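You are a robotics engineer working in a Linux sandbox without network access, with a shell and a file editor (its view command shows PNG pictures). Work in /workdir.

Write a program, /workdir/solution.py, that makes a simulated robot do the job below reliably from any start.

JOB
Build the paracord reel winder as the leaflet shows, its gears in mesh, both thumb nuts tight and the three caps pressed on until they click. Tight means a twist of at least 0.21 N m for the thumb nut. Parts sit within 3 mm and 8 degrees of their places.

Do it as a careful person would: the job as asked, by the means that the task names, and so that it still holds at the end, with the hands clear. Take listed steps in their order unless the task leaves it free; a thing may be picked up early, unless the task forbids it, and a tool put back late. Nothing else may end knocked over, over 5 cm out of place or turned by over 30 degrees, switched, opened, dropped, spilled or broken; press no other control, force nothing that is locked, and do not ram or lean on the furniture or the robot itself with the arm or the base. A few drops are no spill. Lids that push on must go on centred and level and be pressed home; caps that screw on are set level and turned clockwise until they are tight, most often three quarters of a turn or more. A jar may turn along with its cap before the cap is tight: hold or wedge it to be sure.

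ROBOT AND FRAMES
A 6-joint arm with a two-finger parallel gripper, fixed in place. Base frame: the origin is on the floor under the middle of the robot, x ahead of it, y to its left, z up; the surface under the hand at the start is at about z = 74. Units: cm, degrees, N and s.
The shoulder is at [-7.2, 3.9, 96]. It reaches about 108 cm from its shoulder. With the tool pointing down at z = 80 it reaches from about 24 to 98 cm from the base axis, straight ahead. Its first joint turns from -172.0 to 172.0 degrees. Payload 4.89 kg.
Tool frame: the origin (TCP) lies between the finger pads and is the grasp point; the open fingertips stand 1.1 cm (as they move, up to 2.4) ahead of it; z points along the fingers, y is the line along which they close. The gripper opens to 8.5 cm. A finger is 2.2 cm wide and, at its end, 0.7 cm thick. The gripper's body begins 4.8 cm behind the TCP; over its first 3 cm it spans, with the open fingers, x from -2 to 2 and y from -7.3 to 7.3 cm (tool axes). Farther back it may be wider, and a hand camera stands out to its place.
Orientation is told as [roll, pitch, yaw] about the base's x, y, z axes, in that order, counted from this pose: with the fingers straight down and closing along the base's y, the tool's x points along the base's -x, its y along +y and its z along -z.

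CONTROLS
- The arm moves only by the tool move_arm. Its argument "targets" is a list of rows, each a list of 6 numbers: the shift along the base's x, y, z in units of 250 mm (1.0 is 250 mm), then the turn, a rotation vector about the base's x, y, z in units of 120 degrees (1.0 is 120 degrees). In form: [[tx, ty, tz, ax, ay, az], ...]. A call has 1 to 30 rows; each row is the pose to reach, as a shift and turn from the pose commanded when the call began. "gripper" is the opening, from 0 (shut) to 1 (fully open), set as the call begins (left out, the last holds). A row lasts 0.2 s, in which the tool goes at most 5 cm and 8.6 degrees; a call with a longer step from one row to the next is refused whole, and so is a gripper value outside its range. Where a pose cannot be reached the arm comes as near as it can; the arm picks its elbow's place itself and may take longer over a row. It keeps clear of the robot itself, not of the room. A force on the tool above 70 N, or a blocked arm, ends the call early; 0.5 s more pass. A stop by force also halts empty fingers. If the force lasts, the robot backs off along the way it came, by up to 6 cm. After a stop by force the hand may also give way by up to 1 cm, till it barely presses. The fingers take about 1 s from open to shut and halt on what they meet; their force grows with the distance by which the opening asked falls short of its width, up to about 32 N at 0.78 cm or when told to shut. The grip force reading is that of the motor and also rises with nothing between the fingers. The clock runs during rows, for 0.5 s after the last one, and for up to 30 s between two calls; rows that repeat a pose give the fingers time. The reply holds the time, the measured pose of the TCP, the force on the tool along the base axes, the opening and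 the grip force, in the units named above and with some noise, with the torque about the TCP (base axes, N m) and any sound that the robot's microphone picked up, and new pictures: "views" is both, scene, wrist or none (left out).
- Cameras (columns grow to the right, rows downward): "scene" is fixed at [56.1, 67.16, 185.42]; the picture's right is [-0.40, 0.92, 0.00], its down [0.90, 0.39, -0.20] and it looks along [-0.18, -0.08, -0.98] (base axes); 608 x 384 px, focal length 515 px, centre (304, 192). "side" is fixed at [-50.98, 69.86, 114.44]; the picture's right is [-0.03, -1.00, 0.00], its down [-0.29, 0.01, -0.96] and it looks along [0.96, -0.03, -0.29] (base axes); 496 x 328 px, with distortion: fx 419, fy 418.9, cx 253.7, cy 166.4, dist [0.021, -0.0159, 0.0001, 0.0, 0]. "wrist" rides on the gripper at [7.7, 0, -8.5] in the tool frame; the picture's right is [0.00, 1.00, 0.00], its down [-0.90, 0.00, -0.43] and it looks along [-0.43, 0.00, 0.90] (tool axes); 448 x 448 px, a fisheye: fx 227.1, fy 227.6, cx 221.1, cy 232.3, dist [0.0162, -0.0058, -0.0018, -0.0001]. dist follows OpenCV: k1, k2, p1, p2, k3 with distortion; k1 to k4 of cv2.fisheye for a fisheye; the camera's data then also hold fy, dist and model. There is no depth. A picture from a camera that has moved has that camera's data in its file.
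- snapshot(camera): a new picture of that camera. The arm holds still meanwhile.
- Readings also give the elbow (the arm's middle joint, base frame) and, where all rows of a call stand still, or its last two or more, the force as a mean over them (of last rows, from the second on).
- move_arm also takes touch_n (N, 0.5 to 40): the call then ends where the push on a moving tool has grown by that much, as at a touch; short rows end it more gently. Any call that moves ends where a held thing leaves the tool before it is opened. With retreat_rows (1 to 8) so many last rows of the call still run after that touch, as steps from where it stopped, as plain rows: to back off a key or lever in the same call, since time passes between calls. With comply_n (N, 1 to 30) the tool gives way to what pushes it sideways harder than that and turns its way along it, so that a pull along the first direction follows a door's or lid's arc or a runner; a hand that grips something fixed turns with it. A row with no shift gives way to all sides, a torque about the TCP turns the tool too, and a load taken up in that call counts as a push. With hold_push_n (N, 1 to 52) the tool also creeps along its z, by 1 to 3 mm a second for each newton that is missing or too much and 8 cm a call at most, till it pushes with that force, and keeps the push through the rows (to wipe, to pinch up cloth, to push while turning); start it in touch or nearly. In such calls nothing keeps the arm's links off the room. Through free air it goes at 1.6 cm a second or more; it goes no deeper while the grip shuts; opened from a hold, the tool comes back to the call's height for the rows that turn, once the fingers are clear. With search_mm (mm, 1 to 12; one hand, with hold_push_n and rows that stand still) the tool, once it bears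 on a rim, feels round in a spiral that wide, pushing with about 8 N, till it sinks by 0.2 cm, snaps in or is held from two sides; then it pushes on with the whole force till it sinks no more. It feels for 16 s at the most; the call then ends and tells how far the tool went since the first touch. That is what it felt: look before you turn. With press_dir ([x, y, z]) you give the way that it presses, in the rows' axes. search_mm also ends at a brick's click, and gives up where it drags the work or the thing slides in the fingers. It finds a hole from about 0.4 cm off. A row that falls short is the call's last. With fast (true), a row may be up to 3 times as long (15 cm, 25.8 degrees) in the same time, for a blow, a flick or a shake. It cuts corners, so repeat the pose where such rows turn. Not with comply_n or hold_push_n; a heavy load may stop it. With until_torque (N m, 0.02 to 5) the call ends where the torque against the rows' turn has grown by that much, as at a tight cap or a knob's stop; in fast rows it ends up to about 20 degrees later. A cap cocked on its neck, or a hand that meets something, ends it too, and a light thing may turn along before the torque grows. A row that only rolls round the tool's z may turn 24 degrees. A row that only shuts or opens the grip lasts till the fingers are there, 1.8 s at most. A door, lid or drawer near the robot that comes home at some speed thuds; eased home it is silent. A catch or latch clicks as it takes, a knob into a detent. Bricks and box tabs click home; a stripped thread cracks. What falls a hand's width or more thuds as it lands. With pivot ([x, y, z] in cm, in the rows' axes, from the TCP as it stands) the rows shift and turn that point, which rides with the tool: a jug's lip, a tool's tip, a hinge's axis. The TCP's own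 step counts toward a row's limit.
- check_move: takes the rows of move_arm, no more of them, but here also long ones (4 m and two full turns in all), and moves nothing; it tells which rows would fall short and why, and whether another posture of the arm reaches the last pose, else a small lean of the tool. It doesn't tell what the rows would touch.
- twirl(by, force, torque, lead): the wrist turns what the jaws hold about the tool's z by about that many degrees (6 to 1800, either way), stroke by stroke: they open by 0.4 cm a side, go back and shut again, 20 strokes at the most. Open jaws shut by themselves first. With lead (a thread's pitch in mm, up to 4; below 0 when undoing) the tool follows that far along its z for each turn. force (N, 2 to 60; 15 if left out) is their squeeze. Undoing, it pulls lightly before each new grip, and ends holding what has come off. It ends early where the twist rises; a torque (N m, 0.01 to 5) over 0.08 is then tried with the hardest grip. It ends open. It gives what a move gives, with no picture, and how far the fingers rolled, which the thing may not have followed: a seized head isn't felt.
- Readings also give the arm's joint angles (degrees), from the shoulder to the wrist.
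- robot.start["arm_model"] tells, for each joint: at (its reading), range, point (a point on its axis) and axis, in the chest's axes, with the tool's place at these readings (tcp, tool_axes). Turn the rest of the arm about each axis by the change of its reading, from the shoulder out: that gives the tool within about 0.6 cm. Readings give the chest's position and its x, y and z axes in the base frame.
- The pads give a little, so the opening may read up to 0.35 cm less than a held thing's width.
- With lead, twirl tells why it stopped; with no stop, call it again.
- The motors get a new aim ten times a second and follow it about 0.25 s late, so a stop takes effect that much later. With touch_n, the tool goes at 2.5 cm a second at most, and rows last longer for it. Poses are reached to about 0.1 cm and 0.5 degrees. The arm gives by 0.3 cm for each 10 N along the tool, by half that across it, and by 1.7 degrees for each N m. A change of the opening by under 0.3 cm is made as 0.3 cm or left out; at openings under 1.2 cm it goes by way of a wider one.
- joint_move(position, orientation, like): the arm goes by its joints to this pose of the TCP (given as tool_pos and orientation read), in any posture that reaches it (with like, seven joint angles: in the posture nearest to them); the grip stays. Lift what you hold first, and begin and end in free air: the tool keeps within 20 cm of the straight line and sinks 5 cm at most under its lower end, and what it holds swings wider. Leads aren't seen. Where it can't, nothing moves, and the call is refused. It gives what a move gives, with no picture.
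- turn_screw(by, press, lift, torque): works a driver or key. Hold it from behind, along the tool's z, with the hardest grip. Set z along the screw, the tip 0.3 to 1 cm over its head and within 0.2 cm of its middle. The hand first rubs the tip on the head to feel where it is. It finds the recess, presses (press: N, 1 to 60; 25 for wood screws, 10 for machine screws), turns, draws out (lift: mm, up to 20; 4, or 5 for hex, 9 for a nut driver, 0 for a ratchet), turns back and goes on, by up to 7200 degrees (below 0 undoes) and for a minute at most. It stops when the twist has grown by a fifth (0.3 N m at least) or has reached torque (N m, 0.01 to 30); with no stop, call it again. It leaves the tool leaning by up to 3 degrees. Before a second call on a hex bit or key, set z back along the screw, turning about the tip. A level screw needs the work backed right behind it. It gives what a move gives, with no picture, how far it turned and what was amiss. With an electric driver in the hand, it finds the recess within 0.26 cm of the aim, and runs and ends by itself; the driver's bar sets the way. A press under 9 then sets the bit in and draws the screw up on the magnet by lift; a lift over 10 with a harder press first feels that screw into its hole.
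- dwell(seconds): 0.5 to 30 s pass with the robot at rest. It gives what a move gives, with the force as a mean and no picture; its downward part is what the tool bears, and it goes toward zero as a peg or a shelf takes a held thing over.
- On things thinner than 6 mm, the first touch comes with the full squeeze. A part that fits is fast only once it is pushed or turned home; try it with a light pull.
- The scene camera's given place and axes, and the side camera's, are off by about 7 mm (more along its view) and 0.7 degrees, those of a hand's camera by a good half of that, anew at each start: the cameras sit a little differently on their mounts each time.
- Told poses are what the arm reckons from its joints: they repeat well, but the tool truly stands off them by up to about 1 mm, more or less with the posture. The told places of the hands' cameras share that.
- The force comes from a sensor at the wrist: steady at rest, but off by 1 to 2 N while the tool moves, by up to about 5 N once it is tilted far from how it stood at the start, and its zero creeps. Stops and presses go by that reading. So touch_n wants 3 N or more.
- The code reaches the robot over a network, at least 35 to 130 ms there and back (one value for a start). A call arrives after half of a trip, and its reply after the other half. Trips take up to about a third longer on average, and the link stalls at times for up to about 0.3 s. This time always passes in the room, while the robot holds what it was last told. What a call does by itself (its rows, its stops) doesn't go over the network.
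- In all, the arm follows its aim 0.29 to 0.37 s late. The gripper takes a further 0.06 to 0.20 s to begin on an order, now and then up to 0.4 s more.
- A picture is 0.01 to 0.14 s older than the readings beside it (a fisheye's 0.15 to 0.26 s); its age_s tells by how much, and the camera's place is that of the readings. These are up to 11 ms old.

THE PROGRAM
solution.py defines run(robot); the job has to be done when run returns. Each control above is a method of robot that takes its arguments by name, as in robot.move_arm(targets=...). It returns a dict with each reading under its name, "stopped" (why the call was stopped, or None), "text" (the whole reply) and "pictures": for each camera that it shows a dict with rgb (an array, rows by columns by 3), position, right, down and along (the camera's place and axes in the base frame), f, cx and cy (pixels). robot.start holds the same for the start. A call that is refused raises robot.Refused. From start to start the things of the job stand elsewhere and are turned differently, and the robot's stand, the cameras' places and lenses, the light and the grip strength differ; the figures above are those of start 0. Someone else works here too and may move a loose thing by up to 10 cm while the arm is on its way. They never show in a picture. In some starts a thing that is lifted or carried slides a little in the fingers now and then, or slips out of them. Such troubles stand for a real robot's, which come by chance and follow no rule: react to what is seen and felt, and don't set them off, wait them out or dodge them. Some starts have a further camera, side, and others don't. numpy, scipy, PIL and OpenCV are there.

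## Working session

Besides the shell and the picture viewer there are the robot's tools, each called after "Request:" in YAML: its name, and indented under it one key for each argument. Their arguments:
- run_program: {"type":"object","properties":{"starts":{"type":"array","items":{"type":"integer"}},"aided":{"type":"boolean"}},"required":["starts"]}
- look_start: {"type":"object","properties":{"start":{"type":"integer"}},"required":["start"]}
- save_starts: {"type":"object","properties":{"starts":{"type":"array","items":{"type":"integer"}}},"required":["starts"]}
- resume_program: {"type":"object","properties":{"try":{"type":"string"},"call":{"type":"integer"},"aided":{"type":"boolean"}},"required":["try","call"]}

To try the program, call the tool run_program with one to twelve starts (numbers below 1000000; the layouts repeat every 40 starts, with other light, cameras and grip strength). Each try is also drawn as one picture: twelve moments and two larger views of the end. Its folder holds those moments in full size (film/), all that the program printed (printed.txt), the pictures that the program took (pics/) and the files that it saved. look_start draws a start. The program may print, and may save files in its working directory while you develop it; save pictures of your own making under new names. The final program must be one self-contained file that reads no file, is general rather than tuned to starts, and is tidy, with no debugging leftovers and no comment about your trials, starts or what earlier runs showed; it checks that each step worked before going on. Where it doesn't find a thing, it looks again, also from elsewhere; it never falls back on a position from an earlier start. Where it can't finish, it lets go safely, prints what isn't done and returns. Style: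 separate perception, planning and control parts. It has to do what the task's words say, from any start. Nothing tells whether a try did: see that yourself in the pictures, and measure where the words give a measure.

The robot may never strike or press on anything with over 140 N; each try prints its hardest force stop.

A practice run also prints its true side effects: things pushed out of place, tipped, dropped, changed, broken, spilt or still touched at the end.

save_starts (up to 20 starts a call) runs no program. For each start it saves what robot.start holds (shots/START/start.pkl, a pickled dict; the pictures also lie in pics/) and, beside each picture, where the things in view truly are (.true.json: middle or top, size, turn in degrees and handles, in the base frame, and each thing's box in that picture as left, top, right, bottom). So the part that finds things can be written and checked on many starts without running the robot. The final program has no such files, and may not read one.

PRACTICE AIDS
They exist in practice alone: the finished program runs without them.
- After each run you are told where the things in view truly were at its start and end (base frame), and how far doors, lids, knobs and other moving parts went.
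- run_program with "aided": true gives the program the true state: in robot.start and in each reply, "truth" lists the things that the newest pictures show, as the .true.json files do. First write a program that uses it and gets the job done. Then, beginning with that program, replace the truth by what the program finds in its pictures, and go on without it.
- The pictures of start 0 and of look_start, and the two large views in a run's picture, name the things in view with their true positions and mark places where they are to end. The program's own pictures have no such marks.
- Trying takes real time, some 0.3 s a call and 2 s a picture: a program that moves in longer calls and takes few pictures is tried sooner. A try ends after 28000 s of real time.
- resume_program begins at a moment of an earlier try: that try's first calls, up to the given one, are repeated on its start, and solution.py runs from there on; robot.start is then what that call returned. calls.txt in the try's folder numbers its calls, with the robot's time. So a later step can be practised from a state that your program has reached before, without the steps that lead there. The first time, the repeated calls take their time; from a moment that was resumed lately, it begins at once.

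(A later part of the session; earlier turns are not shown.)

```bash
cd /workdir && ls && wc -l src/*.py dev/*.py
```

```text
bak
build.sh
dev
pics
runs
shots
solution.py
src
start0
tmp
    17 src/00_head.py
    86 src/10_geometry.py
    54 src/15_gripper.py
   294 src/20_camera.py
   224 src/25_kit.py
   144 src/30_site.py
   409 src/35_parts.py
   189 src/50_planning.py
   238 src/55_grasps.py
   145 src/60_control.py
   333 src/65_handling.py
   149 src/70_job.py
    22 dev/armlib.py
    51 dev/ba.py
    32 dev/col.py
    69 dev/dbg.py
    45 dev/dims.py
    44 dev/dims2.py
    30 dev/dims3.py
    21 dev/ex1.py
    30 dev/ex10.py
    32 dev/ex11.py
    23 dev/ex12.py
    36 dev/ex13.py
    32 dev/ex2.py
    23 dev/ex3.py
    25 dev/ex4.py
    17 dev/ex5.py
    27 dev/ex6.py
     7 dev/ex7.py
    11 dev/ex8.py
    14 dev/ex9.py
    28 dev/exlib.py
    21 dev/exlib2.py
    38 dev/feas.py
    49 dev/geo.py
    16 dev/inject.py
    71 dev/lib.py
    20 dev/meas.py
    11 dev/slides.py
     9 dev/sub.py
  3136 total
```

```bash
cd /workdir && cat src/00_head.py src/10_geometry.py src/15_gripper.py src/25_kit.py
```

```text
"""Builds the paracord reel winder as its leaflet shows.

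Perception finds the table, the leaflet, the base and the loose parts by fitting their edges and
colours to the pictures.  Planning picks grasps and paths that the arm reaches without touching
anything.  Control moves the arm and feels each part home.  The job ties them together.
"""

import contextlib
import copy
import functools
import itertools
import math
from dataclasses import dataclass

import cv2
import numpy as np
from scipy.spatial.transform import Rotation
# ----------------------------------------------------------------------------------------------
# Geometry helpers.  Lengths are in cm, angles in degrees, poses are 4x4 matrices.
# ----------------------------------------------------------------------------------------------

UP = np.array([0.0, 0.0, 1.0])
TOOL_DOWN = np.diag([-1.0, 1.0, -1.0])


def rotation(vector):
    return Rotation.from_rotvec(vector, degrees=True).as_matrix()


def rotation_vector(matrix):
    return Rotation.from_matrix(matrix).as_rotvec(degrees=True)


def pose(position=(0, 0, 0), axes=None):
    result = np.eye(4)
    result[:3, 3] = position
    if axes is not None:
        result[:3, :3] = axes
    return result


def upright(x, y, z, yaw=0.0):
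    return pose((x, y, z), rotation((0, 0, yaw)))


def tool_axes(yaw, lean=0.0):
    """Fingers down, pointing `lean` degrees towards the heading `yaw`; the camera is behind."""
    return rotation((0, 0, yaw)) @ rotation((0, -lean, 0)) @ TOOL_DOWN


def inverse(frame):
    return pose(-frame[:3, 3] @ frame[:3, :3], frame[:3, :3].T)


def carry(frame, points):
    return np.asarray(points, float) @ frame[:3, :3].T + frame[:3, 3]


def shifted(frame, shift):
    return pose(frame[:3, 3] + shift, frame[:3, :3])


def turned(frame, vector, about=None):
    about = frame[:3, 3] if about is None else np.asarray(about, float)
    turn = rotation(vector)
    return pose(about + turn @ (frame[:3, 3] - about), turn @ frame[:3, :3])


def slide(frame, values, about=None):
    """The frame moved over the table by (x, y, yaw)."""
    return shifted(turned(frame, (0.0, 0.0, values[2]), about), (values[0], values[1], 0.0))


def yaw_of(frame):
    """Heading of a frame, read from its y axis (which a lean of the tool leaves level)."""
    return math.degrees(math.atan2(-frame[0, 1], frame[1, 1]))


def lean_of(tool):
    """The lean of a tool pose, as tool_axes counts it."""
    return math.degrees(math.atan2(tool[:3, 2] @ heading(yaw_of(tool)), -tool[2, 2]))


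def tilt_of(frame):
    """How far a frame's z axis is from pointing up."""
    return math.degrees(math.acos(np.clip(frame[2, 2], -1.0, 1.0)))


def heading(yaw):
    return np.array([math.cos(math.radians(yaw)), math.sin(math.radians(yaw)), 0.0])


def bearing(vector):
    return math.degrees(math.atan2(vector[1], vector[0]))


def wrap(angle, period=360.0):
    return (angle + period / 2) % period - period / 2


def gap(a, b):
    """Distance between two points, seen from above."""
    return math.hypot(a[0] - b[0], a[1] - b[1])
# ----------------------------------------------------------------------------------------------
# The robot
# ----------------------------------------------------------------------------------------------

FULL_OPENING = 8.5
FINGER_HALF_WIDTH = 1.1
FISHEYE_RADIUS = 236
CAMERA_IN_TOOL = np.array([7.7, 0.0, -8.5])
SHOULDER = np.array([6.0, 0.0, 96.0])
MAST, MAST_RADIUS = np.array([-8.0, -16.6]), 4.7     # the post on the robot's stand
UPPER_ARM, FOREARM, WRIST_ASIDE, WRIST_LINK, TOOL_LENGTH = 42.5, 39.2, 13.4, 10.0, 24.2


def finger_reach(opening):
    """How far the fingertips stand ahead of the TCP at this opening."""
    return -3.3 + math.sqrt(5.715 ** 2 - (opening / 2 - 0.6) ** 2)


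def gripper_blocks(opening):
    """What the gripper hides from its camera, as blocks (low corner, high corner) in the tool frame."""
    tip, half = finger_reach(opening), opening / 2
    blocks = [((-2.0, -4.5, -7.8), (2.0, 4.5, -4.8)), ((-3.8, -4.5, -14.0), (3.8, 4.5, -7.8))]
    for inner, outer, width, back, front in ((half, half + 0.8, FINGER_HALF_WIDTH, tip - 3.8, tip),
                                             (half + 0.7, half + 1.5, 0.8, tip - 3.8, tip - 1.0),
                                             (half / 2 + 0.45, half / 2 + 5.1, 1.9, -9.0, tip - 3.9)):
        blocks.append(((-width, inner, back), (width, outer, front)))
        blocks.append(((-width, -outer, back), (width, -inner, front)))
    return [(np.array(low), np.array(high)) for low, high in blocks]


def box_skin(low, high, spacing):
    """Points all over the surface of a box."""
    ticks = [np.linspace(a, b, 2 + int((b - a) / spacing)) for a, b in zip(low, high)]
    block = np.stack(np.meshgrid(*ticks), -1).reshape(-1, 3)
    return block[np.any((block == low) | (block == high), 1)]


@functools.cache
def gripper_points(opening):
    """Points all over the hand, with its camera and connector, in the tool frame."""
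    tip, half = finger_reach(opening), opening / 2
    swing = 0.58 - math.asin((half - 0.6) / 5.715)
    knuckle, heel = (3.06 + 3.17 * math.cos(swing), -8.35 + 3.17 * math.sin(swing)), (half + 2.55, tip - 5.1)
    finger = [box_skin((-FINGER_HALF_WIDTH, half, tip - 3.8), (FINGER_HALF_WIDTH, half + 0.75, tip), 0.4),
              box_skin((-0.8, half + 0.75, tip - 4.0), (0.8, half + 1.45, tip - 1.1), 0.5)]
    for start, end, width in (((half + 1.0, tip - 4.2), heel, 1.1), (heel, knuckle, 1.4), (knuckle, (3.06, -8.35), 1.0),
                              ((half + 0.75, tip - 4.45), (1.32, -7.75), 1.95)):
        way = np.subtract(end, start)
        bar = box_skin((-width, -0.55, -0.55), (width, np.linalg.norm(way) + 0.55, 0.55), 0.7)
        finger.append(carry(pose((0, *start), rotation((bearing(way), 0, 0))), bar))
    finger = np.vstack(finger)
    boxes = (((-2.0, -4.0, -7.8), (2.0, 4.0, -4.8)), ((-3.8, -4.2, -14.0), (3.8, 4.2, -7.8)),
             ((3.5, -2.2, -13.0), (10.5, 2.2, -7.2)), ((-6.3, -3.0, -13.0), (-3.5, 3.0, -7.7)))
    return np.vstack([finger, finger * (1, -1, 1)] + [box_skin(low, high, 0.85) for low, high in boxes])
# ----------------------------------------------------------------------------------------------
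# The kit: its parts and their places, as the leaflet shows them
# ----------------------------------------------------------------------------------------------

BASE_LENGTH, BASE_WIDTH, BASE_TOP = 30.5, 9.0, 1.35
PIN_X = (-12.95, -7.365, -1.585, 2.973, 9.444)
PIN_TOP = (6.8, 8.22, 6.87, 10.87, 6.8)
SLOT_X = 13.43
LABEL = (-7.29, 3.78, -4.38, -3.04)
PLATE_HALF = (12.8, 2.0)
BASE_TOUCH, PLATE_PRESSES = (13.0, -2.5), (-10.3, 6.4)     # bare places for the fingertips
NUT_TRAVEL = 0.76
GUIDE_EYE = np.array([(-0.2, -0.95, 7.0), (0.2, 0.95, 8.9)])


def base_shape():
    x, y = BASE_LENGTH / 2, BASE_WIDTH / 2
    shape = Shape(0.2).frame(-x, x, -y, y, BASE_TOP).frame(-x, x, -y, y, 0.0, 0.3).block(-x, x, -y, y, 0, BASE_TOP)
    shape.frame(*LABEL, BASE_TOP, 0.5).frame(SLOT_X - 0.23, SLOT_X + 0.23, -0.64, 0.64, BASE_TOP)
    for pin, top in zip(PIN_X, PIN_TOP):
        shape.drum(0.38, BASE_TOP, top - 0.1, pin)
    return shape


def tube_shape(radius, height):
    shape = Shape(0.1).ring(radius, height).ring(0.42, height).drum(radius, 0, height)
    return shape.ring(radius, 0.0, weight=0.4).ring(0.42, 0.0)


def nut_shape():
    shape = Shape(0.1).ring(1.36, 1.38).ring(0.44, 1.38).ring(1.36, 0.55, weight=0.5).drum(1.36, 0.55, 1.38)
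    return shape.ring(0.8, 0.05).ring(0.8, 0.55).ring(0.44, 0.05).drum(0.8, 0.05, 0.55, weight=0)


def cap_shape():
    shape = Shape(0.1).ring(0.96, 1.4, weight=0.3).ring(1.18, 1.05).ring(1.18, 0.0, weight=0.5).ring(0.5, 0.0)
    return shape.drum(1.18, 0, 1.05).drum(0.96, 1.05, 1.4, weight=0)


def gear_shape(teeth, root, tip, hub, squared):
    shape = Shape().drum(tip, 0, 1.0, weight=0).drum(1.03, 1.0, hub).ring(1.03, hub).ring(0.43, 0.0)
    for index, z, side in itertools.product(range(teeth), (0.0, 1.0), (-1, 1)):
        shape.line(*carry(upright(0, 0, z, 360 * index / teeth), [(root, 0.25 * side, 0), (tip, 0.11 * side, 0)]))
    if not squared:
        return shape.ring(0.43, hub)
    shape.frame(-0.66, 0.66, -0.66, 0.66, 4.7).ring(0.43, 4.7).posts(0.66, 0.66, hub, 4.7, 0.3)
    return shape.block(-0.66, 0.66, -0.66, 0.66, hub, 4.7)


def plate_shape():
    x, y = PLATE_HALF
    shape = Shape(0.15).frame(-x, x, -y, y, 0.8).block(-x, x, -y, y, 0, 0.8).ring(0.555, 0.8, -8.41)
    for x, radius in ((-11.2, 0.43), (-5.6, 1.1), (0.175, 0.43), (4.74, 1.1), (11.2, 0.43)):
        shape.ring(radius, 0.8, x)
    return shape


def reel_shape():
    shape = Shape().ring(3.1, 4.1).ring(3.1, 0.3, weight=0.5).frame(-0.72, 0.72, -0.72, 0.72, 4.1, 2.0)
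    return shape.drum(3.1, 3.8, 4.1, weight=0).drum(3.1, 0, 0.3, weight=0).drum(1.43, 0.3, 3.8)


def crank_shape():
    shape = Shape().ring(1.53, 1.4).ring(1.53, 0.0, weight=0.4).drum(1.53, 0, 1.4).frame(-0.71, 0.71, -0.71, 0.71, 1.4)
    shape.drum(0.81, 0.73, 3.6, -3.78, weight=0.4).ring(0.52, 4.0, -3.78, weight=0.3).block(-4.5, -1, -0.75, 0.75, 0, 0.73)
    for y, z in itertools.product((-0.75, 0.75), (0.0, 0.73)):
        shape.line((-1.4, y, z), (-4.5, y, z))
    return shape.drum(0.55, 3.6, 4.0, -3.78, weight=0)


def guide_shape():
    shape = Shape().drum(0.44, 1.35, 7.0).drum(0.76, 0.9, 1.35).ring(0.76, 1.35).ring(0.76, 0.9, weight=0.5)
    shape.block(-0.18, 0.18, -0.58, 0.58, 0, 0.9).frame(-0.18, 0.18, -0.58, 0.58, 0).posts(0.18, 0.58, 0, 0.9)
    shape.clear.append(GUIDE_EYE)
    for radius in (0.58, 0.95):
        eye = [(0.0, radius * x, 7.9 + radius * y) for x, y, _ in map(heading, range(0, 360, 20))]
        for index, corner in enumerate(eye):
            shape.line(eye[index - 1], corner)
    return shape


def holder_shape():
    """The wooden block in which the cord guide stands."""
    return Shape().frame(-2.8, 2.8, -2.8, 2.8, 0.95).block(-2.8, 2.8, -2.8, 2.8, -0.5, 0.95)


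def sticks_shape():
    """The wooden sticks on which the bridge plate lies."""
    return Shape().block(-8.3, -6.3, -3.2, 3.2, -1.2, 0).block(6.3, 8.3, -3.2, 3.2, -1.2, 0).block(-7, 7, -1, 1, -1.2, 0)


@dataclass(eq=False)
class Kind:
    """A kind of part."""
    name: str
    shape: Shape
    radius: float
    height: float
    face: tuple = ()           # inner radius, outer radius and height of a ring of even colour
    tints: tuple = ()          # how that colour may show against the table's wood
    width: float = 0.0         # where the fingers take it
    tips: tuple = ()           # heights of the fingertips over its foot, the best first
    period: int = 0            # the turn after which it looks the same; 0 if it is round
    oblong: tuple = ()         # half the length and width of its face, if that is a rectangle
    turns: tuple = (0,)        # the turns to try when looking for it
    look_alikes: tuple = (0,)  # further turns after which it looks nearly the same
    rest: float = 0.0          # height of its foot while it lies ready
    stand: Shape = None        # what it then lies on, if not the table
    wiggles: tuple = ()        # the turns to and fro that bring it into line with its seat
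    tilts: tuple = (0,)        # the tilts about its y axis in which it can rest on a table
    spins: tuple = ()          # its turns about its own axis in these tilts, where they matter
    slack: float = 3.0         # how far from the first of these it may be let go, to fall into it
    waists: tuple = ()         # (x, z, width) of the places at which it can be taken when fallen

    def __post_init__(self):
        self.lying = self.shape + self.stand if self.stand else self.shape

    def rests(self):
        """The poses in which it can rest, with its middle over the origin and its lowest point at z = 0."""
        for tilt, spin in itertools.zip_longest(self.tilts, self.spins, fillvalue=0):
            frame = pose(axes=rotation((0, tilt, 0))) @ upright(0, 0, -self.height / 2, spin)
            yield tilt, shifted(frame, -carry(frame, np.vstack(self.shape.solids()))[:, 2].min() * UP)


BRASS = [(-0.07, 0.5, 0.05), (-0.32, -0.15, 0.7)]     # in plain light and in glare
STEEL, BLACK, WHITE = [(-0.33, -0.4, 0.55)], [(-0.29, -0.41, -0.5)], [(-0.33, -0.4, 0.7)]
BLUE, RED, YELLOW = [(-0.82, -1.23, -0.4)], [(0.98, -0.4, -0.2)], [(-0.19, 0.75, 0.45)]
ORANGE, PALE_WOOD = [(0.6, 0.2, 0.3)], [(-0.08, 0.05, 0.3)]
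BASE = Kind("base", base_shape(), 15.9, max(PIN_TOP))
BUSH = Kind("bush", tube_shape(0.89, 0.87), 0.9, 0.87, (0.5, 0.8, 0.87), BRASS, 1.8, (0.2,),
            tilts=(0, 90), waists=((0, 0.45, 1.8),), slack=40)
PILLAR = Kind("pillar", tube_shape(0.9, 3.4), 0.9, 3.4, (0.5, 0.8, 3.4), STEEL, 1.8, (1.0, 2.1),
              tilts=(0, 90), waists=((0, 1.9, 1.8), (0, 2.6, 1.8)), slack=6)
NUT = Kind("thumb nut", nut_shape(), 1.4, 1.4, (0.6, 1.25, 1.4), BRASS, 2.78, (0.3,),
           tilts=(0, 90, 180), waists=((0, 0.95, 2.78),), slack=15)
CAP = Kind("cap", cap_shape(), 1.2, 1.4, (0.0, 1.0, 1.4), BLACK, 2.36, (0.25,),
           tilts=(0, 90, 180), waists=((0, 0.6, 2.36),), slack=30)
SMALL_GEAR = Kind("small gear", gear_shape(12, 1.5, 2.04, 3.45, True), 2.05, 4.7, (0.7, 1.5, 1.0), BLUE,
                  2.07, (1.8, 2.3), period=90, turns=range(0, 30, 4), look_alikes=range(0, 90, 30),
                  wiggles=(12, 20), tilts=(0, 109), waists=((0, 2.6, 2.07),), slack=30)
MIDDLE_GEAR = Kind("middle gear", gear_shape(18, 2.4, 2.97, 2.4, False), 3.0, 2.4, (1.2, 2.4, 1.0), WHITE,
                   2.07, (1.25,), period=20, turns=range(0, 20, 3),
                   wiggles=(12, 20, 20), tilts=(0, 144, 180), waists=((0, 0.5, 5.9),), slack=55)
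LARGE_GEAR = Kind("large gear", gear_shape(20, 2.7, 3.25, 3.45, True), 3.25, 4.7, (1.2, 2.7, 1.0), RED,
                  2.07, (1.3, 2.0), period=90, turns=range(0, 18, 3), look_alikes=range(0, 90, 18),
                  wiggles=(12, 20, 20), tilts=(0, 124), waists=((0, 2.8, 2.07),), slack=40)
PLATE = Kind("bridge plate", plate_shape(), 13.0, 0.8, (0.6, 1.8, 0.8), YELLOW,
             4.0, (-0.7, 0.0, 0.15), period=360, oblong=PLATE_HALF, turns=(-2, 0, 2, 178, 180, 182),
             rest=1.2, stand=sticks_shape(), wiggles=(1.5, 1.5))
REEL = Kind("reel", reel_shape(), 3.1, 4.1, (1.2, 2.9, 4.1), ORANGE,
            6.2, (1.2, 2.0), period=90, turns=range(0, 90, 9),
            wiggles=(12, 25, 35), tilts=(0, 90), waists=((0, 3.9, 6.2),), slack=25)
CRANK = Kind("crank", crank_shape(), 4.6, 4.0, (0.9, 1.4, 1.4), BLACK,
             3.08, (0.25,), period=360, turns=range(0, 360, 6), wiggles=(12, 25, 35),
             tilts=(0, 90, 90), spins=(0, 101, -101), waists=((-3.78, 2.8, 1.62), (-3.78, 3.2, 1.62)), slack=15)
GUIDE = Kind("cord guide", guide_shape(), 4.0, 8.9, (1.2, 2.7, 0.95), PALE_WOOD + STEEL + BLACK,
             0.94, (4.6, 5.3, 5.9, 3.9, 3.2, 2.4), period=180, oblong=(2.8, 2.8), turns=(-4, 0, 4), look_alikes=(0, 90),
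             rest=0.5, stand=holder_shape(), wiggles=(10, 15), tilts=(93.4, 88.4), spins=(0, 90), slack=60,
             waists=tuple((0, z, 0.94) for z in (4.4, 5.2, 3.6, 6.0)))


@dataclass(eq=False)
class Step:
    """A part's place on the base, and the height of its foot where it first meets pin or slot."""
    kind: Kind
    x: float
    z: float
    entry: float
    yaw: float = 0.0

    @property
    def seat(self):
        return upright(self.x, 0, self.z, self.yaw)

    @property
    def leeway(self):
        """How far over its seat the part may stay when it is let go: a nut is yet to be turned down, a cap to be pressed."""
        return {NUT: NUT_TRAVEL + 0.22, CAP: 0.5}.get(self.kind, 0.3)

    def holds(self, kind, frame):
        """Whether a part of this kind, in this pose on the base, is in this step's place."""
        x, y, z = carry(inverse(self.seat), frame[:3, 3])
        return kind is self.kind and tilt_of(frame) < 8 and math.hypot(x, y) < 0.3 and -0.2 < z < self.leeway


def on_pin(kind, pin, z, yaw=0.0):
    return Step(kind, PIN_X[pin], z, PIN_TOP[pin], yaw)


STEPS = [on_pin(BUSH, 1, 1.38), on_pin(BUSH, 2, 1.38), on_pin(BUSH, 3, 1.38),
         on_pin(SMALL_GEAR, 3, 2.28), on_pin(MIDDLE_GEAR, 2, 2.28, 10.0), on_pin(LARGE_GEAR, 1, 2.28),
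         on_pin(PILLAR, 0, 1.38), on_pin(PILLAR, 4, 1.38),
         Step(PLATE, (PIN_X[0] + PIN_X[4]) / 2, 4.8, max(PIN_TOP)),
         on_pin(NUT, 0, 5.6), on_pin(NUT, 4, 5.6),
         on_pin(REEL, 3, 5.76), on_pin(CRANK, 1, 5.76, 90.0),
         on_pin(CAP, 1, PIN_TOP[1] - 0.86), on_pin(CAP, 2, PIN_TOP[2] - 0.86), on_pin(CAP, 3, PIN_TOP[3] - 0.86),
         Step(GUIDE, SLOT_X, 0.42, BASE_TOP)]


@dataclass(eq=False)
class Part:
    """A loose part; `stocked` while it is still on the holder or sticks in which it came."""
    kind: Kind
    frame: np.ndarray
    stocked: bool = False

    @property
    def shape(self):
        return self.kind.lying if self.stocked else self.kind.shape

    @property
    def position(self):
        return self.frame[:3, 3]

    @property
    def middle(self):
        return carry(self.frame, self.kind.height / 2 * UP)

    @property
    def fallen(self):
        return tilt_of(self.frame) > 30

    def at(self, frame):
        return Part(self.kind, frame, self.stocked)
```

```bash
cd /workdir && cat src/50_planning.py src/55_grasps.py
```

```text
# ----------------------------------------------------------------------------------------------
# Planning: what the arm reaches, and what is in its way
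# ----------------------------------------------------------------------------------------------

WALL_GAPS = (2.2, 0.0, 15.0)     # room beside the table: right, behind, left
ROLL_LIMIT = 168.0
LOWER_HALF = np.array([(0, 0, -1)] + [heading(yaw) * c - UP * s for yaw in range(0, 360, 45)
                                      for c, s in ((1, 0), (0.71, 0.71))])


def posture(tool):
    """The last joint's angle and balls (centre, radius) round the arm; None if out of reach."""
    axis = tool[:3, 2]
    wrist = tool[:3, 3] - TOOL_LENGTH * axis
    swing = bearing(wrist - SHOULDER) - math.degrees(math.asin(WRIST_ASIDE / max(gap(wrist, SHOULDER), 14.0)))
    ahead, left = heading(swing), heading(swing + 90)
    back = np.cross(left, axis)
    back /= np.linalg.norm(back)
    knuckle = wrist + WRIST_LINK * back
    forearm_end = knuckle - WRIST_ASIDE * left
    span = np.linalg.norm(forearm_end - SHOULDER)
    if not 22.0 < span < UPPER_ARM + FOREARM - 0.9:
        return None
    rise = math.asin((forearm_end - SHOULDER)[2] / span)
    rise += math.acos((UPPER_ARM ** 2 + span ** 2 - FOREARM ** 2) / (2 * UPPER_ARM * span))
    elbow = SHOULDER + UPPER_ARM * (ahead * math.cos(rise) + UP * math.sin(rise))
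    links = ((elbow, elbow + 15 * left, 6.5), (elbow, forearm_end, 4.5), (forearm_end - 1.8 * left, knuckle, 4.5),
             (knuckle + 2 * back, wrist, 4.5), (wrist - 2 * axis, wrist + 10 * axis, 4.5))
    balls = np.array([(*centre, radius) for start, end, radius in links for centre in np.linspace(start, end, 5)])
    if (np.linalg.norm(balls[:, :2] - MAST, axis=1) - balls[:, 3]).min() < MAST_RADIUS:
        return None
    roll = math.degrees(math.atan2(np.cross(back, tool[:3, 0]) @ axis, back @ tool[:3, 0]))
    return roll, balls


class Relief:
    """A height map of the table with all that is on it, if wished without one part or step.

    It is kept in copies that are widened by growing margins.
    """

    CELL, MARGINS, RIM = 0.2, (0.25, 0.6, 1.3), 4.0

    def __init__(self, scene, without=None):
        table, leaflet = scene.table, scene.leaflet
        self.table, self.to_table, self.blocked, self.costs = table, inverse(table.frame), scene.blocked, {}
        size = np.ceil(2 * (table.half + self.RIM) / self.CELL).astype(int)
        heights = np.full(size[::-1], table.z, np.float32)
        if leaflet is None:
            heights += LEAFLET_LENGTH
        else:
            cells = grid(*(np.arange(count) * self.CELL - half - self.RIM for count, half in zip(size, table.half)))
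            x, y, _ = np.moveaxis(carry(inverse(leaflet) @ table.frame, cells), -1, 0)
            lean = math.radians(LEAFLET_LEAN)
            rise = np.clip((y + 0.25) / math.tan(lean), 0.0, LEAFLET_LENGTH * math.cos(lean))
            heights += rise * (np.abs(x) < LEAFLET_WIDTH / 2 + 0.4)
        for corners in (carry(frame, solid) for shape, frame in scene.things(without) for solid in shape.solids()):
            outline = cv2.convexHull(np.round(self._cells(corners)).astype(np.int32))
            mask = cv2.fillConvexPoly(np.zeros(heights.shape, np.uint8), outline, 1) > 0
            heights[mask] = np.maximum(heights[mask], corners[:, 2].max())
        self.maps = [cv2.dilate(heights, cv2.getStructuringElement(cv2.MORPH_ELLIPSE, (2 * round(margin / self.CELL) + 1,) * 2))
                     for margin in self.MARGINS]

    def _cells(self, points):
        return (carry(self.to_table, points)[..., :2] + self.table.half + self.RIM) / self.CELL

    def heights(self, points, level):
        columns, rows = np.round(self._cells(points)).astype(int).T
        inside = (columns >= 0) & (rows >= 0) & (columns < self.maps[0].shape[1]) & (rows < self.maps[0].shape[0])
        heights = np.full(len(points), self.table.z)
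        heights[inside] = self.maps[level][rows[inside], columns[inside]]
        return heights

    def wall_room(self, points):
        x, y, _ = carry(self.to_table, points).T
        (length, depth), (right, behind, left) = self.table.half, WALL_GAPS
        return np.minimum(np.minimum(length + right - x, depth + behind - y), length + left + x)

    def arm_room(self, tool, opening):
        """How far arm and hand stay off the walls and the arm off things; negative where it cannot take this pose."""
        arm = posture(tool)
        if arm is None or abs(arm[0]) > ROLL_LIMIT:
            return -100.0
        centres, radii = arm[1][:, :3], arm[1][:, 3]
        hand = carry(tool, gripper_points(round(opening, 1))[::7])
        room = min((self.wall_room(centres) - radii).min(), self.wall_room(hand).min())
        for level, margin, left in ((2, 1.5, 1.5), (1, 0.6, 0.5), (0, 0.2, -100.0)):
            if self.lift_needed((centres[:, None] + (radii[:, None, None] + margin) * LOWER_HALF).reshape(-1, 3), level) < 0:
                break
            room = min(room, left)
        return room

    def lift_needed(self, points, level):
        """How far these points have to rise to be above everything."""
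        return (self.heights(points, level) - points[:, 2]).max()

    def crowding(self, tool, opening):
        """A cost for how close this pose comes to things and walls; infinite where it touches them."""
        points = carry(tool, gripper_points(round(opening, 1)))
        if self.lift_needed(points, 0) > -0.1:
            return math.inf
        room = self.arm_room(tool, opening)
        if room < 0:
            return math.inf
        close = [cost for level, cost in ((1, 2.0), (2, 0.7)) if self.lift_needed(points, level) > -0.1]
        return sum(close) + 0.8 * max(0.0, 3.5 - room) + 3.0 * max(0.0, 1.0 - room) + max(0.0, abs(posture(tool)[0]) - 140) / 20

    def descent_cost(self, tool, opening, headroom):
        """The cost of coming down to this pose from above; infinite where that cannot be done."""
        key = (tool.round(2) + 0.0).tobytes(), opening, headroom
        if key not in self.costs:
            cost = self.crowding(tool, opening)
            cost += sum(4.0 * (tool[:3, 1] @ other[:3, 1]) ** 6 for other in self.blocked if gap(tool[:3, 3], other[:3, 3]) < 2.0)
            self.costs[key] = cost if cost < math.inf and self.arm_room(shifted(tool, headroom * UP), opening) >= 0 else math.inf
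        return self.costs[key]


def blend(start, goal, turn):
    """Poses in small steps from start to goal, with the tool turning by `turn` about the vertical."""
    yaw, lean = yaw_of(start), lean_of(start)
    count = 1 + int(max(gap(start[:3, 3], goal[:3, 3]) / 2.0, abs(turn) / 7.0, abs(lean_of(goal) - lean) / 5.0))
    between = [pose(start[:3, 3] + share * (goal[:3, 3] - start[:3, 3]),
                    tool_axes(yaw + share * turn, lean + share * (lean_of(goal) - lean)))
               for share in np.arange(1, count) / count]
    return [start, *between, goal]


def arch(relief, poses, points, level, lowest):
    """The same way, rising no earlier and staying up no longer than these points of the hand need."""
    needed = []
    for tool in poses:
        placed = carry(tool, points)
        needed.append(tool[2, 3] + max(relief.lift_needed(placed, level) + 1.0 + 0.5 * level, lowest - placed[:, 2].min()))
    needed = np.pad(needed, 1, "edge")
    needed = np.r_[poses[0][2, 3], np.maximum(np.maximum(needed[:-2], needed[2:]), needed[1:-1]), poses[-1][2, 3]]
    heights = np.minimum(np.maximum.accumulate(needed), np.maximum.accumulate(needed[::-1])[::-1])
    return [shifted(tool, (z - tool[2, 3]) * UP) for tool, z in zip([poses[0], *poses, poses[-1]], heights)]


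def courses(start, goal, hub):
    """Level ways from start to goal, the plainest first: straight, or by a place where the tool turns."""
    middle = (start[:3, 3] + goal[:3, 3]) / 2
    short = wrap(yaw_of(goal) - yaw_of(start))
    for via, turn in itertools.product((None, middle, (middle + hub) / 2, hub), (short, short - math.copysign(360, short))):
        if via is None:
            yield blend(start, goal, turn)
            continue
        for before, after in ((0.0, 1.0), (0.5, 0.5), (0.0, 0.0), (1.0, 1.0)):
            first, second = (pose(via, tool_axes(yaw_of(start) + share * turn, lean_of(end) * (before != after)))
                             for share, end in ((before, start), (after, goal)))
            yield (blend(start, first, before * turn) + blend(first, second, (after - before) * turn)
                   + blend(second, goal, (1 - after) * turn))


def plan_route(relief, start, goal, openings, load=(), lowest=0.0):
    """A way for the tool over everything, while its opening goes from one value to another.

    load: points of a held part in the tool frame.  lowest: the least height over the table on the way.
    """
    points = np.vstack([gripper_points(opening) for opening in np.unique(np.linspace(*openings, 3).round(1))] + [*load])
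    hub = carry(relief.table.frame, (0, 6 - relief.table.half[1], 0))
    hub[2] = min(start[2, 3], goal[2, 3])
    at_start, at_goal = (relief.arm_room(tool, max(openings)) for tool in (start, goal))
    least_room = min(2.0, at_goal, at_start if at_start > -10.0 else 0.0) - 0.3
    for level, floor in ((2, lowest), (1, lowest), (0, lowest), (0, 0.0)):
        for poses in courses(start, goal, hub):
            route = arch(relief, poses, points, level, relief.table.z + floor)
            checked = route[1:] if at_start > -10.0 else [tool for tool in route if gap(tool[:3, 3], start[:3, 3]) > 8.0]
            if all(relief.arm_room(tool, max(openings)) >= max(least_room, -10.0) for tool in checked):
                return route
    return None


def plan_look(relief, tool, target, distance, lowest, screens=(), yaw=None, lean=0.0):
    """A pose near this one from which the hand camera looks down at the target."""
    options = []
    for trial_yaw, trial_lean, aside in itertools.product(range(0, 360, 15), (-35, -20, -10, 0, 10, 20, 35), (10, -10, 28)):
        axes = tool_axes(trial_yaw, trial_lean)
        eye = target - distance * tool_axes(trial_yaw, trial_lean + aside)[:, 2]
        turn = abs(wrap(trial_yaw - (yaw_of(tool) if yaw is None else yaw)))
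        cost = abs(trial_lean + aside - lean) / 10 + abs(aside - 10) / 15 + abs(trial_lean) / 40 + turn / (90 if yaw is None else 15)
        options.append((cost, pose(eye - axes @ CAMERA_IN_TOOL, axes), eye))
    for _, look, eye in sorted(options, key=lambda option: option[0]):
        look = shifted(look, max(0.0, relief.table.z + lowest - look[2, 3]) * UP)
        hidden = any(shape.hides(carry(inverse(frame), eye), carry(inverse(frame), target), 0.0) for shape, frame in screens)
        if not hidden and relief.crowding(shifted(look, -2.0 * UP), FULL_OPENING) < math.inf \
                and relief.arm_room(look, FULL_OPENING) > 3.0:
            return look
    return None
# ----------------------------------------------------------------------------------------------
# Planning: how to take a part and where to set it
# ----------------------------------------------------------------------------------------------

MOST_LEAN = 65
HEADROOM = 7.0       # free height that a grasp needs above it, for looking and lifting


@dataclass
class Grasp:
    """The tool's pose round a part, the part's width there, and the opening with which the hand comes down."""
    cost: float
    tool: np.ndarray
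    width: float
    opening: float = 0.0


@dataclass
class Release:
    """A part's pose where it is let go, and the opening with which the hand goes up."""
    cost: float
    frame: np.ndarray
    opening: float


@dataclass
class Move:
    """A loose part's way to its seat, or to another place on the table."""
    part: Part
    grasp: Grasp
    release: Release
    to_seat: bool


@functools.cache
def grip_on(width, tips, yaw, lean):
    """The tool's pose round the z axis at this opening, with the lowest corner of the fingertips at this height."""
    axes, angle = tool_axes(yaw, lean), math.radians(lean)
    aside = float(np.clip(1.5 * math.tan(angle), -0.7, 0.7))
    height = tips + (FINGER_HALF_WIDTH - abs(aside)) * abs(math.sin(angle))
    return pose(height * UP - axes @ (aside, 0.0, finger_reach(width)), axes)


def upright_grasps(part, fineness):
    """The ways to take a part that stands on its foot, with angles in steps of `fineness`."""
    kind = part.kind
    leans = range(-MOST_LEAN + MOST_LEAN % fineness, MOST_LEAN + 1, fineness)
    for lean, (rank, tips), yaw in itertools.product(leans, enumerate(kind.tips), range(0, 360, 180 if kind is PLATE else fineness)):
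        tool = part.frame @ grip_on(kind.width, tips, yaw, lean)
        yield Grasp(abs(lean) / 8 + 0.4 * rank + round(10 * abs(tool[2, 1]), 1), tool, kind.width)


def waist_grasps(part):
    """The ways to take a fallen part across its axis, with the fingers closing level."""
    along, leans = bearing(part.frame[:3, 2]), range(-MOST_LEAN, MOST_LEAN + 1, 5)
    turns = range(0, 360, 20 if tilt_of(part.frame) > 170 else 180)
    for turn, lean, (x, z, width), depth in itertools.product(turns, leans, part.kind.waists, (1.0, 0.7, 0.55, 0.4, 0.3)):
        tool = upright(*carry(part.frame, (x, 0, z)), along) @ grip_on(width, -depth, turn, lean)
        yield Grasp((lean / 25) ** 2 + 3 * (1.0 - depth), tool, width)


def misses(shape, frame, tool, opening):
    """Whether the hand, at this opening, can go straight up and down round a thing."""
    return not shape.lies_over(frame, carry(tool, gripper_points(round(opening, 1))), 0.15).any()


def closes_freely(part, grasp):
    """Whether the fingers, closing on a part, touch it only where they are meant to."""
    points = carry(inverse(part.frame) @ grasp.tool, gripper_points(round(grasp.width + 0.3, 1)))
    return not part.kind.shape.contains(points, 0.1).any()


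def plan_release(relief, kind, grasp, held, goals, rise, budget=math.inf):
    """The cheapest of these goals, (cost, pose) pairs, to which the hand can come down by `rise` with a part."""
    best, grip = None, inverse(held)
    for cost, frame in goals:
        if cost >= budget:
            continue
        tool = frame @ grip
        cost += abs(wrap(yaw_of(tool) - yaw_of(grasp.tool))) / 600
        if cost >= budget or abs(lean_of(tool)) > MOST_LEAN + 1:
            continue
        for opening in (grasp.width + 1.0, grasp.width + 2.0)[:1 + (kind is GUIDE)]:
            total = cost + relief.descent_cost(tool, opening, rise)
            if total < budget and misses(kind.shape, frame, tool, opening):
                best, budget = Release(total, frame, opening), total
    return best


def plan_transfer(scene, part, grasps, goals_for, rise):
    """The best grasp and release for a loose part, or None; goals_for(held) lists the goals for a grasp."""
    relief, best, budget = Relief(scene, part), None, math.inf
    for grasp, (play, tightness) in itertools.product(sorted(grasps, key=lambda grasp: grasp.cost), ((2.0, 0.0), (1.0, 1.0))):
        cost, opening = grasp.cost + tightness, grasp.width + play
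        if cost < budget:
            cost += relief.descent_cost(grasp.tool, opening, HEADROOM)
        if cost < budget and misses(part.shape, part.frame, grasp.tool, opening) and closes_freely(part, grasp):
            held = inverse(grasp.tool) @ part.frame
            release = plan_release(relief, part.kind, grasp, held, goals_for(held, grasp.width), rise, budget - cost)
            if release:
                best, budget = (Grasp(cost, grasp.tool, grasp.width, opening), release), cost + release.cost
    return best


def plan_fitting(scene, part, step):
    """The best way to bring a part to its seat; a bush may be let slide down the end of its shaft.

    Of the parts that do not stand level only the cord guide goes there at once: it cannot be stood on the table first.
    """
    kind, seat, rise = part.kind, scene.base @ step.seat, step.entry + 2.0 - step.z

    def goals(fineness, tidy_cost=0.0):
        drops = (0.0, 1.0, 2.7) if kind is BUSH else (0.0,)
        listed = [(0.5 * drop, seat @ upright(0, 0, drop, turn)) for drop in drops for turn in range(0, 360, kind.period or fineness)]
        return lambda held, width: [(cost + tidy_cost * tilt_of(TOOL_DOWN @ held[:3, :3]), frame) for cost, frame in listed]

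    if part.fallen and kind is GUIDE:
        return plan_transfer(scene, part, waist_grasps(part), goals(5, 0.1), rise)
    if tilt_of(part.frame) > 1.0:
        return None
    return (plan_transfer(scene, part, upright_grasps(part, 10), goals(10), rise)
            or plan_transfer(scene, part, upright_grasps(part, 5), goals(5), rise))


def free_spots(scene, part):
    """The places on the table with the most room round them."""
    cells = scene.table.cells(2.0, 8.0).reshape(-1, 3)
    relief = Relief(scene, part)
    taken = scene.table.cells(1.0).reshape(-1, 3)
    taken = taken[relief.heights(taken, 1) > scene.table.z + 0.1]
    room = np.array([np.linalg.norm(taken - cell, axis=1).min() for cell in cells])
    merit, spots = np.minimum(room, 11.0) - 0.05 * np.linalg.norm(cells - scene.base[:3, 3], axis=1), []
    for cell, around in zip(cells[np.argsort(-merit)], room[np.argsort(-merit)]):
        if len(spots) < 4 and around > min(part.kind.radius + 1.5, 6.0) and all(gap(cell, spot) > 8 for spot in spots) \
                and relief.arm_room(pose(cell + 4.0 * UP, tool_axes(bearing(cell))), 5.0) > 3.0:
            spots.append(cell)
    return spots


def resting_cost(kind, tilt):
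    """A cost for letting a part go in this tilt: it should come to rest on its foot, or else nearer to that."""
    costs = [abs(tilt - rest) / 12 + (rest / 9 if rank else 0.0) for rank, rest in enumerate(kind.tilts)
             if abs(tilt - rest) <= (3.0 if rank else kind.slack)]
    return min(costs, default=math.inf)


def righting_cost(relief, spot, frame):
    """A cost for taking a part up again from this pose: if it lies on its side, the fingers have to lean towards its foot."""
    if not 60 < tilt_of(frame) < 170:
        return 0.0
    along = round(bearing(frame[:3, 2]), -1)
    return min(relief.descent_cost(pose(spot) @ grip_on(2.0, 0.4, along + turn, lean), 4.0, HEADROOM) + extra
               for turn, lean, extra in ((0, -50, 0.0), (180, 40, 2.0)))


def table_goals(relief, kind, spots, held, width):
    """Goals for setting a held part down on one of these spots."""
    corners, goals = np.vstack(kind.shape.solids()), []
    for lean in range(-MOST_LEAN, MOST_LEAN + 1, 5):
        frame = pose(axes=tool_axes(0, lean)) @ held
        cost = resting_cost(kind, tilt_of(frame))
        if cost == math.inf:
            continue
        lowest = carry(frame, corners)[:, 2].min()
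        drop = max(0.0, lowest + 0.2 - (gripper_points(round(width, 1)) @ tool_axes(0, lean)[2]).min())
        frame = shifted(frame, (drop - lowest) * UP - carry(frame, kind.height / 2 * UP) * (1, 1, 0))
        for (rank, spot), yaw in itertools.product(enumerate(spots if drop < 1.0 else ()), range(0, 360, 30)):
            goal = upright(*spot, yaw) @ frame
            if kind is not PLATE or relief.lift_needed(carry(goal, kind.shape.edges[:, :3]), 2) < 0:
                goals.append((cost + (lean / 25) ** 2 + 5 * drop + 0.3 * rank + righting_cost(relief, spot, goal), goal))
    return sorted(goals, key=lambda goal: goal[0])


def plan_staging(scene, part):
    """A way to move a part to a free place, more nearly upright, from where it can be taken in a better way."""
    goals_for = functools.partial(table_goals, Relief(scene, part), part.kind, free_spots(scene, part))
    return plan_transfer(scene, part, waist_grasps(part) if part.fallen else upright_grasps(part, 5), goals_for, HEADROOM)


def plan_move(scene, step):
    """The next move for a step: a part to its seat, else that part to a better place, else its neighbour out of the way."""
    parts = [part for part in scene.loose if part.kind is step.kind]
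    parts = [part for part in parts if not part.stocked] or parts
    for to_seat in (True, False):
        plans = [(part, plan_fitting(scene, part, step) if to_seat else plan_staging(scene, part)) for part in parts]
        moves = [Move(part, *plan, to_seat) for part, plan in plans if plan]
        if moves:
            return min(moves, key=lambda move: move.grasp.cost + move.release.cost)
    for part in parts:
        cleared = copy.copy(scene)
        for other in sorted(scene.loose, key=lambda other: gap(other.middle, part.middle))[1:5]:
            cleared.loose = [kept for kept in cleared.loose if kept is not other]
            if plan_staging(cleared, part) and (plan := plan_staging(scene, other)):
                return Move(other, *plan, False)
    return None


def plan_setting_down(scene, part, grasp, held):
    """Where to set the part in the hand down on the table."""
    relief = Relief(scene)
    goals = table_goals(relief, part.kind, free_spots(scene, part), held, grasp.width)
    return plan_release(relief, part.kind, grasp, held, goals, HEADROOM)


def landing_places(scene, centre, reach):
    """The points round this one at which a part can lie: on the table, or on the broad top of something."""
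    relief = Relief(scene)
    places = square_cells(centre, reach, 0.3).reshape(-1, 3)
    places[:, 2] = relief.heights(places, 0)
    around = np.array([relief.heights(places + 1.8 * heading(yaw), 0) for yaw in range(0, 360, 30)])
    return places[((np.abs(around - places[:, 2]) < 0.02).mean(0) > 0.4) & (scene.table.inset(places) > 0)]


def plan_sightings(scene, tool, opening, wide):
    """Poses at and beside this one from which to look at the base, past a held part that may be wide."""
    relief = Relief(scene)
    beside = [shifted(tool, side * scene.base[:3, 1] + UP) for side in (-7.0, 7.0)]
    beside = sorted((look for look in beside if relief.arm_room(look, opening) > 1.0), key=lambda look: gap(look[:3, 3], SHOULDER))
    return beside if wide else [tool] + beside


def plan_twirl(scene, step):
    """The upright grip on a nut from which the hand has the most room for a quarter turn back."""
    seat = scene.base @ step.seat
    relief = Relief(scene, step)
    costs = [relief.descent_cost(seat @ grip_on(NUT.width, NUT.tips[0], yaw, 0), NUT.width + 1.0, 5.0) for yaw in range(0, 360, 5)]
    swept = [np.roll(costs, 1 - index)[:21] for index in range(len(costs))]
    index = int(np.argmin([cost.max() + cost.mean() for cost in swept]))
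    return grip_on(NUT.width, NUT.tips[0], 5 * index, 0) if np.isfinite(swept[index].max()) else None


def plan_press(scene, point, swing=0):
    """The pose in which the shut fingertips, upright, rest on this point and can turn clockwise by `swing`."""
    relief = Relief(scene)
    tools = [pose(point + finger_reach(0.0) * UP, tool_axes(yaw)) for yaw in range(0, 360, 10)]
    costs = np.array([relief.descent_cost(shifted(tool, 0.4 * UP), 0.0, 4.0) for tool in tools])
    costs = np.max([np.roll(costs, turn // 10) for turn in range(0, swing + 1, 10)], 0)
    return tools[int(costs.argmin())] if costs.min() < math.inf else None
```

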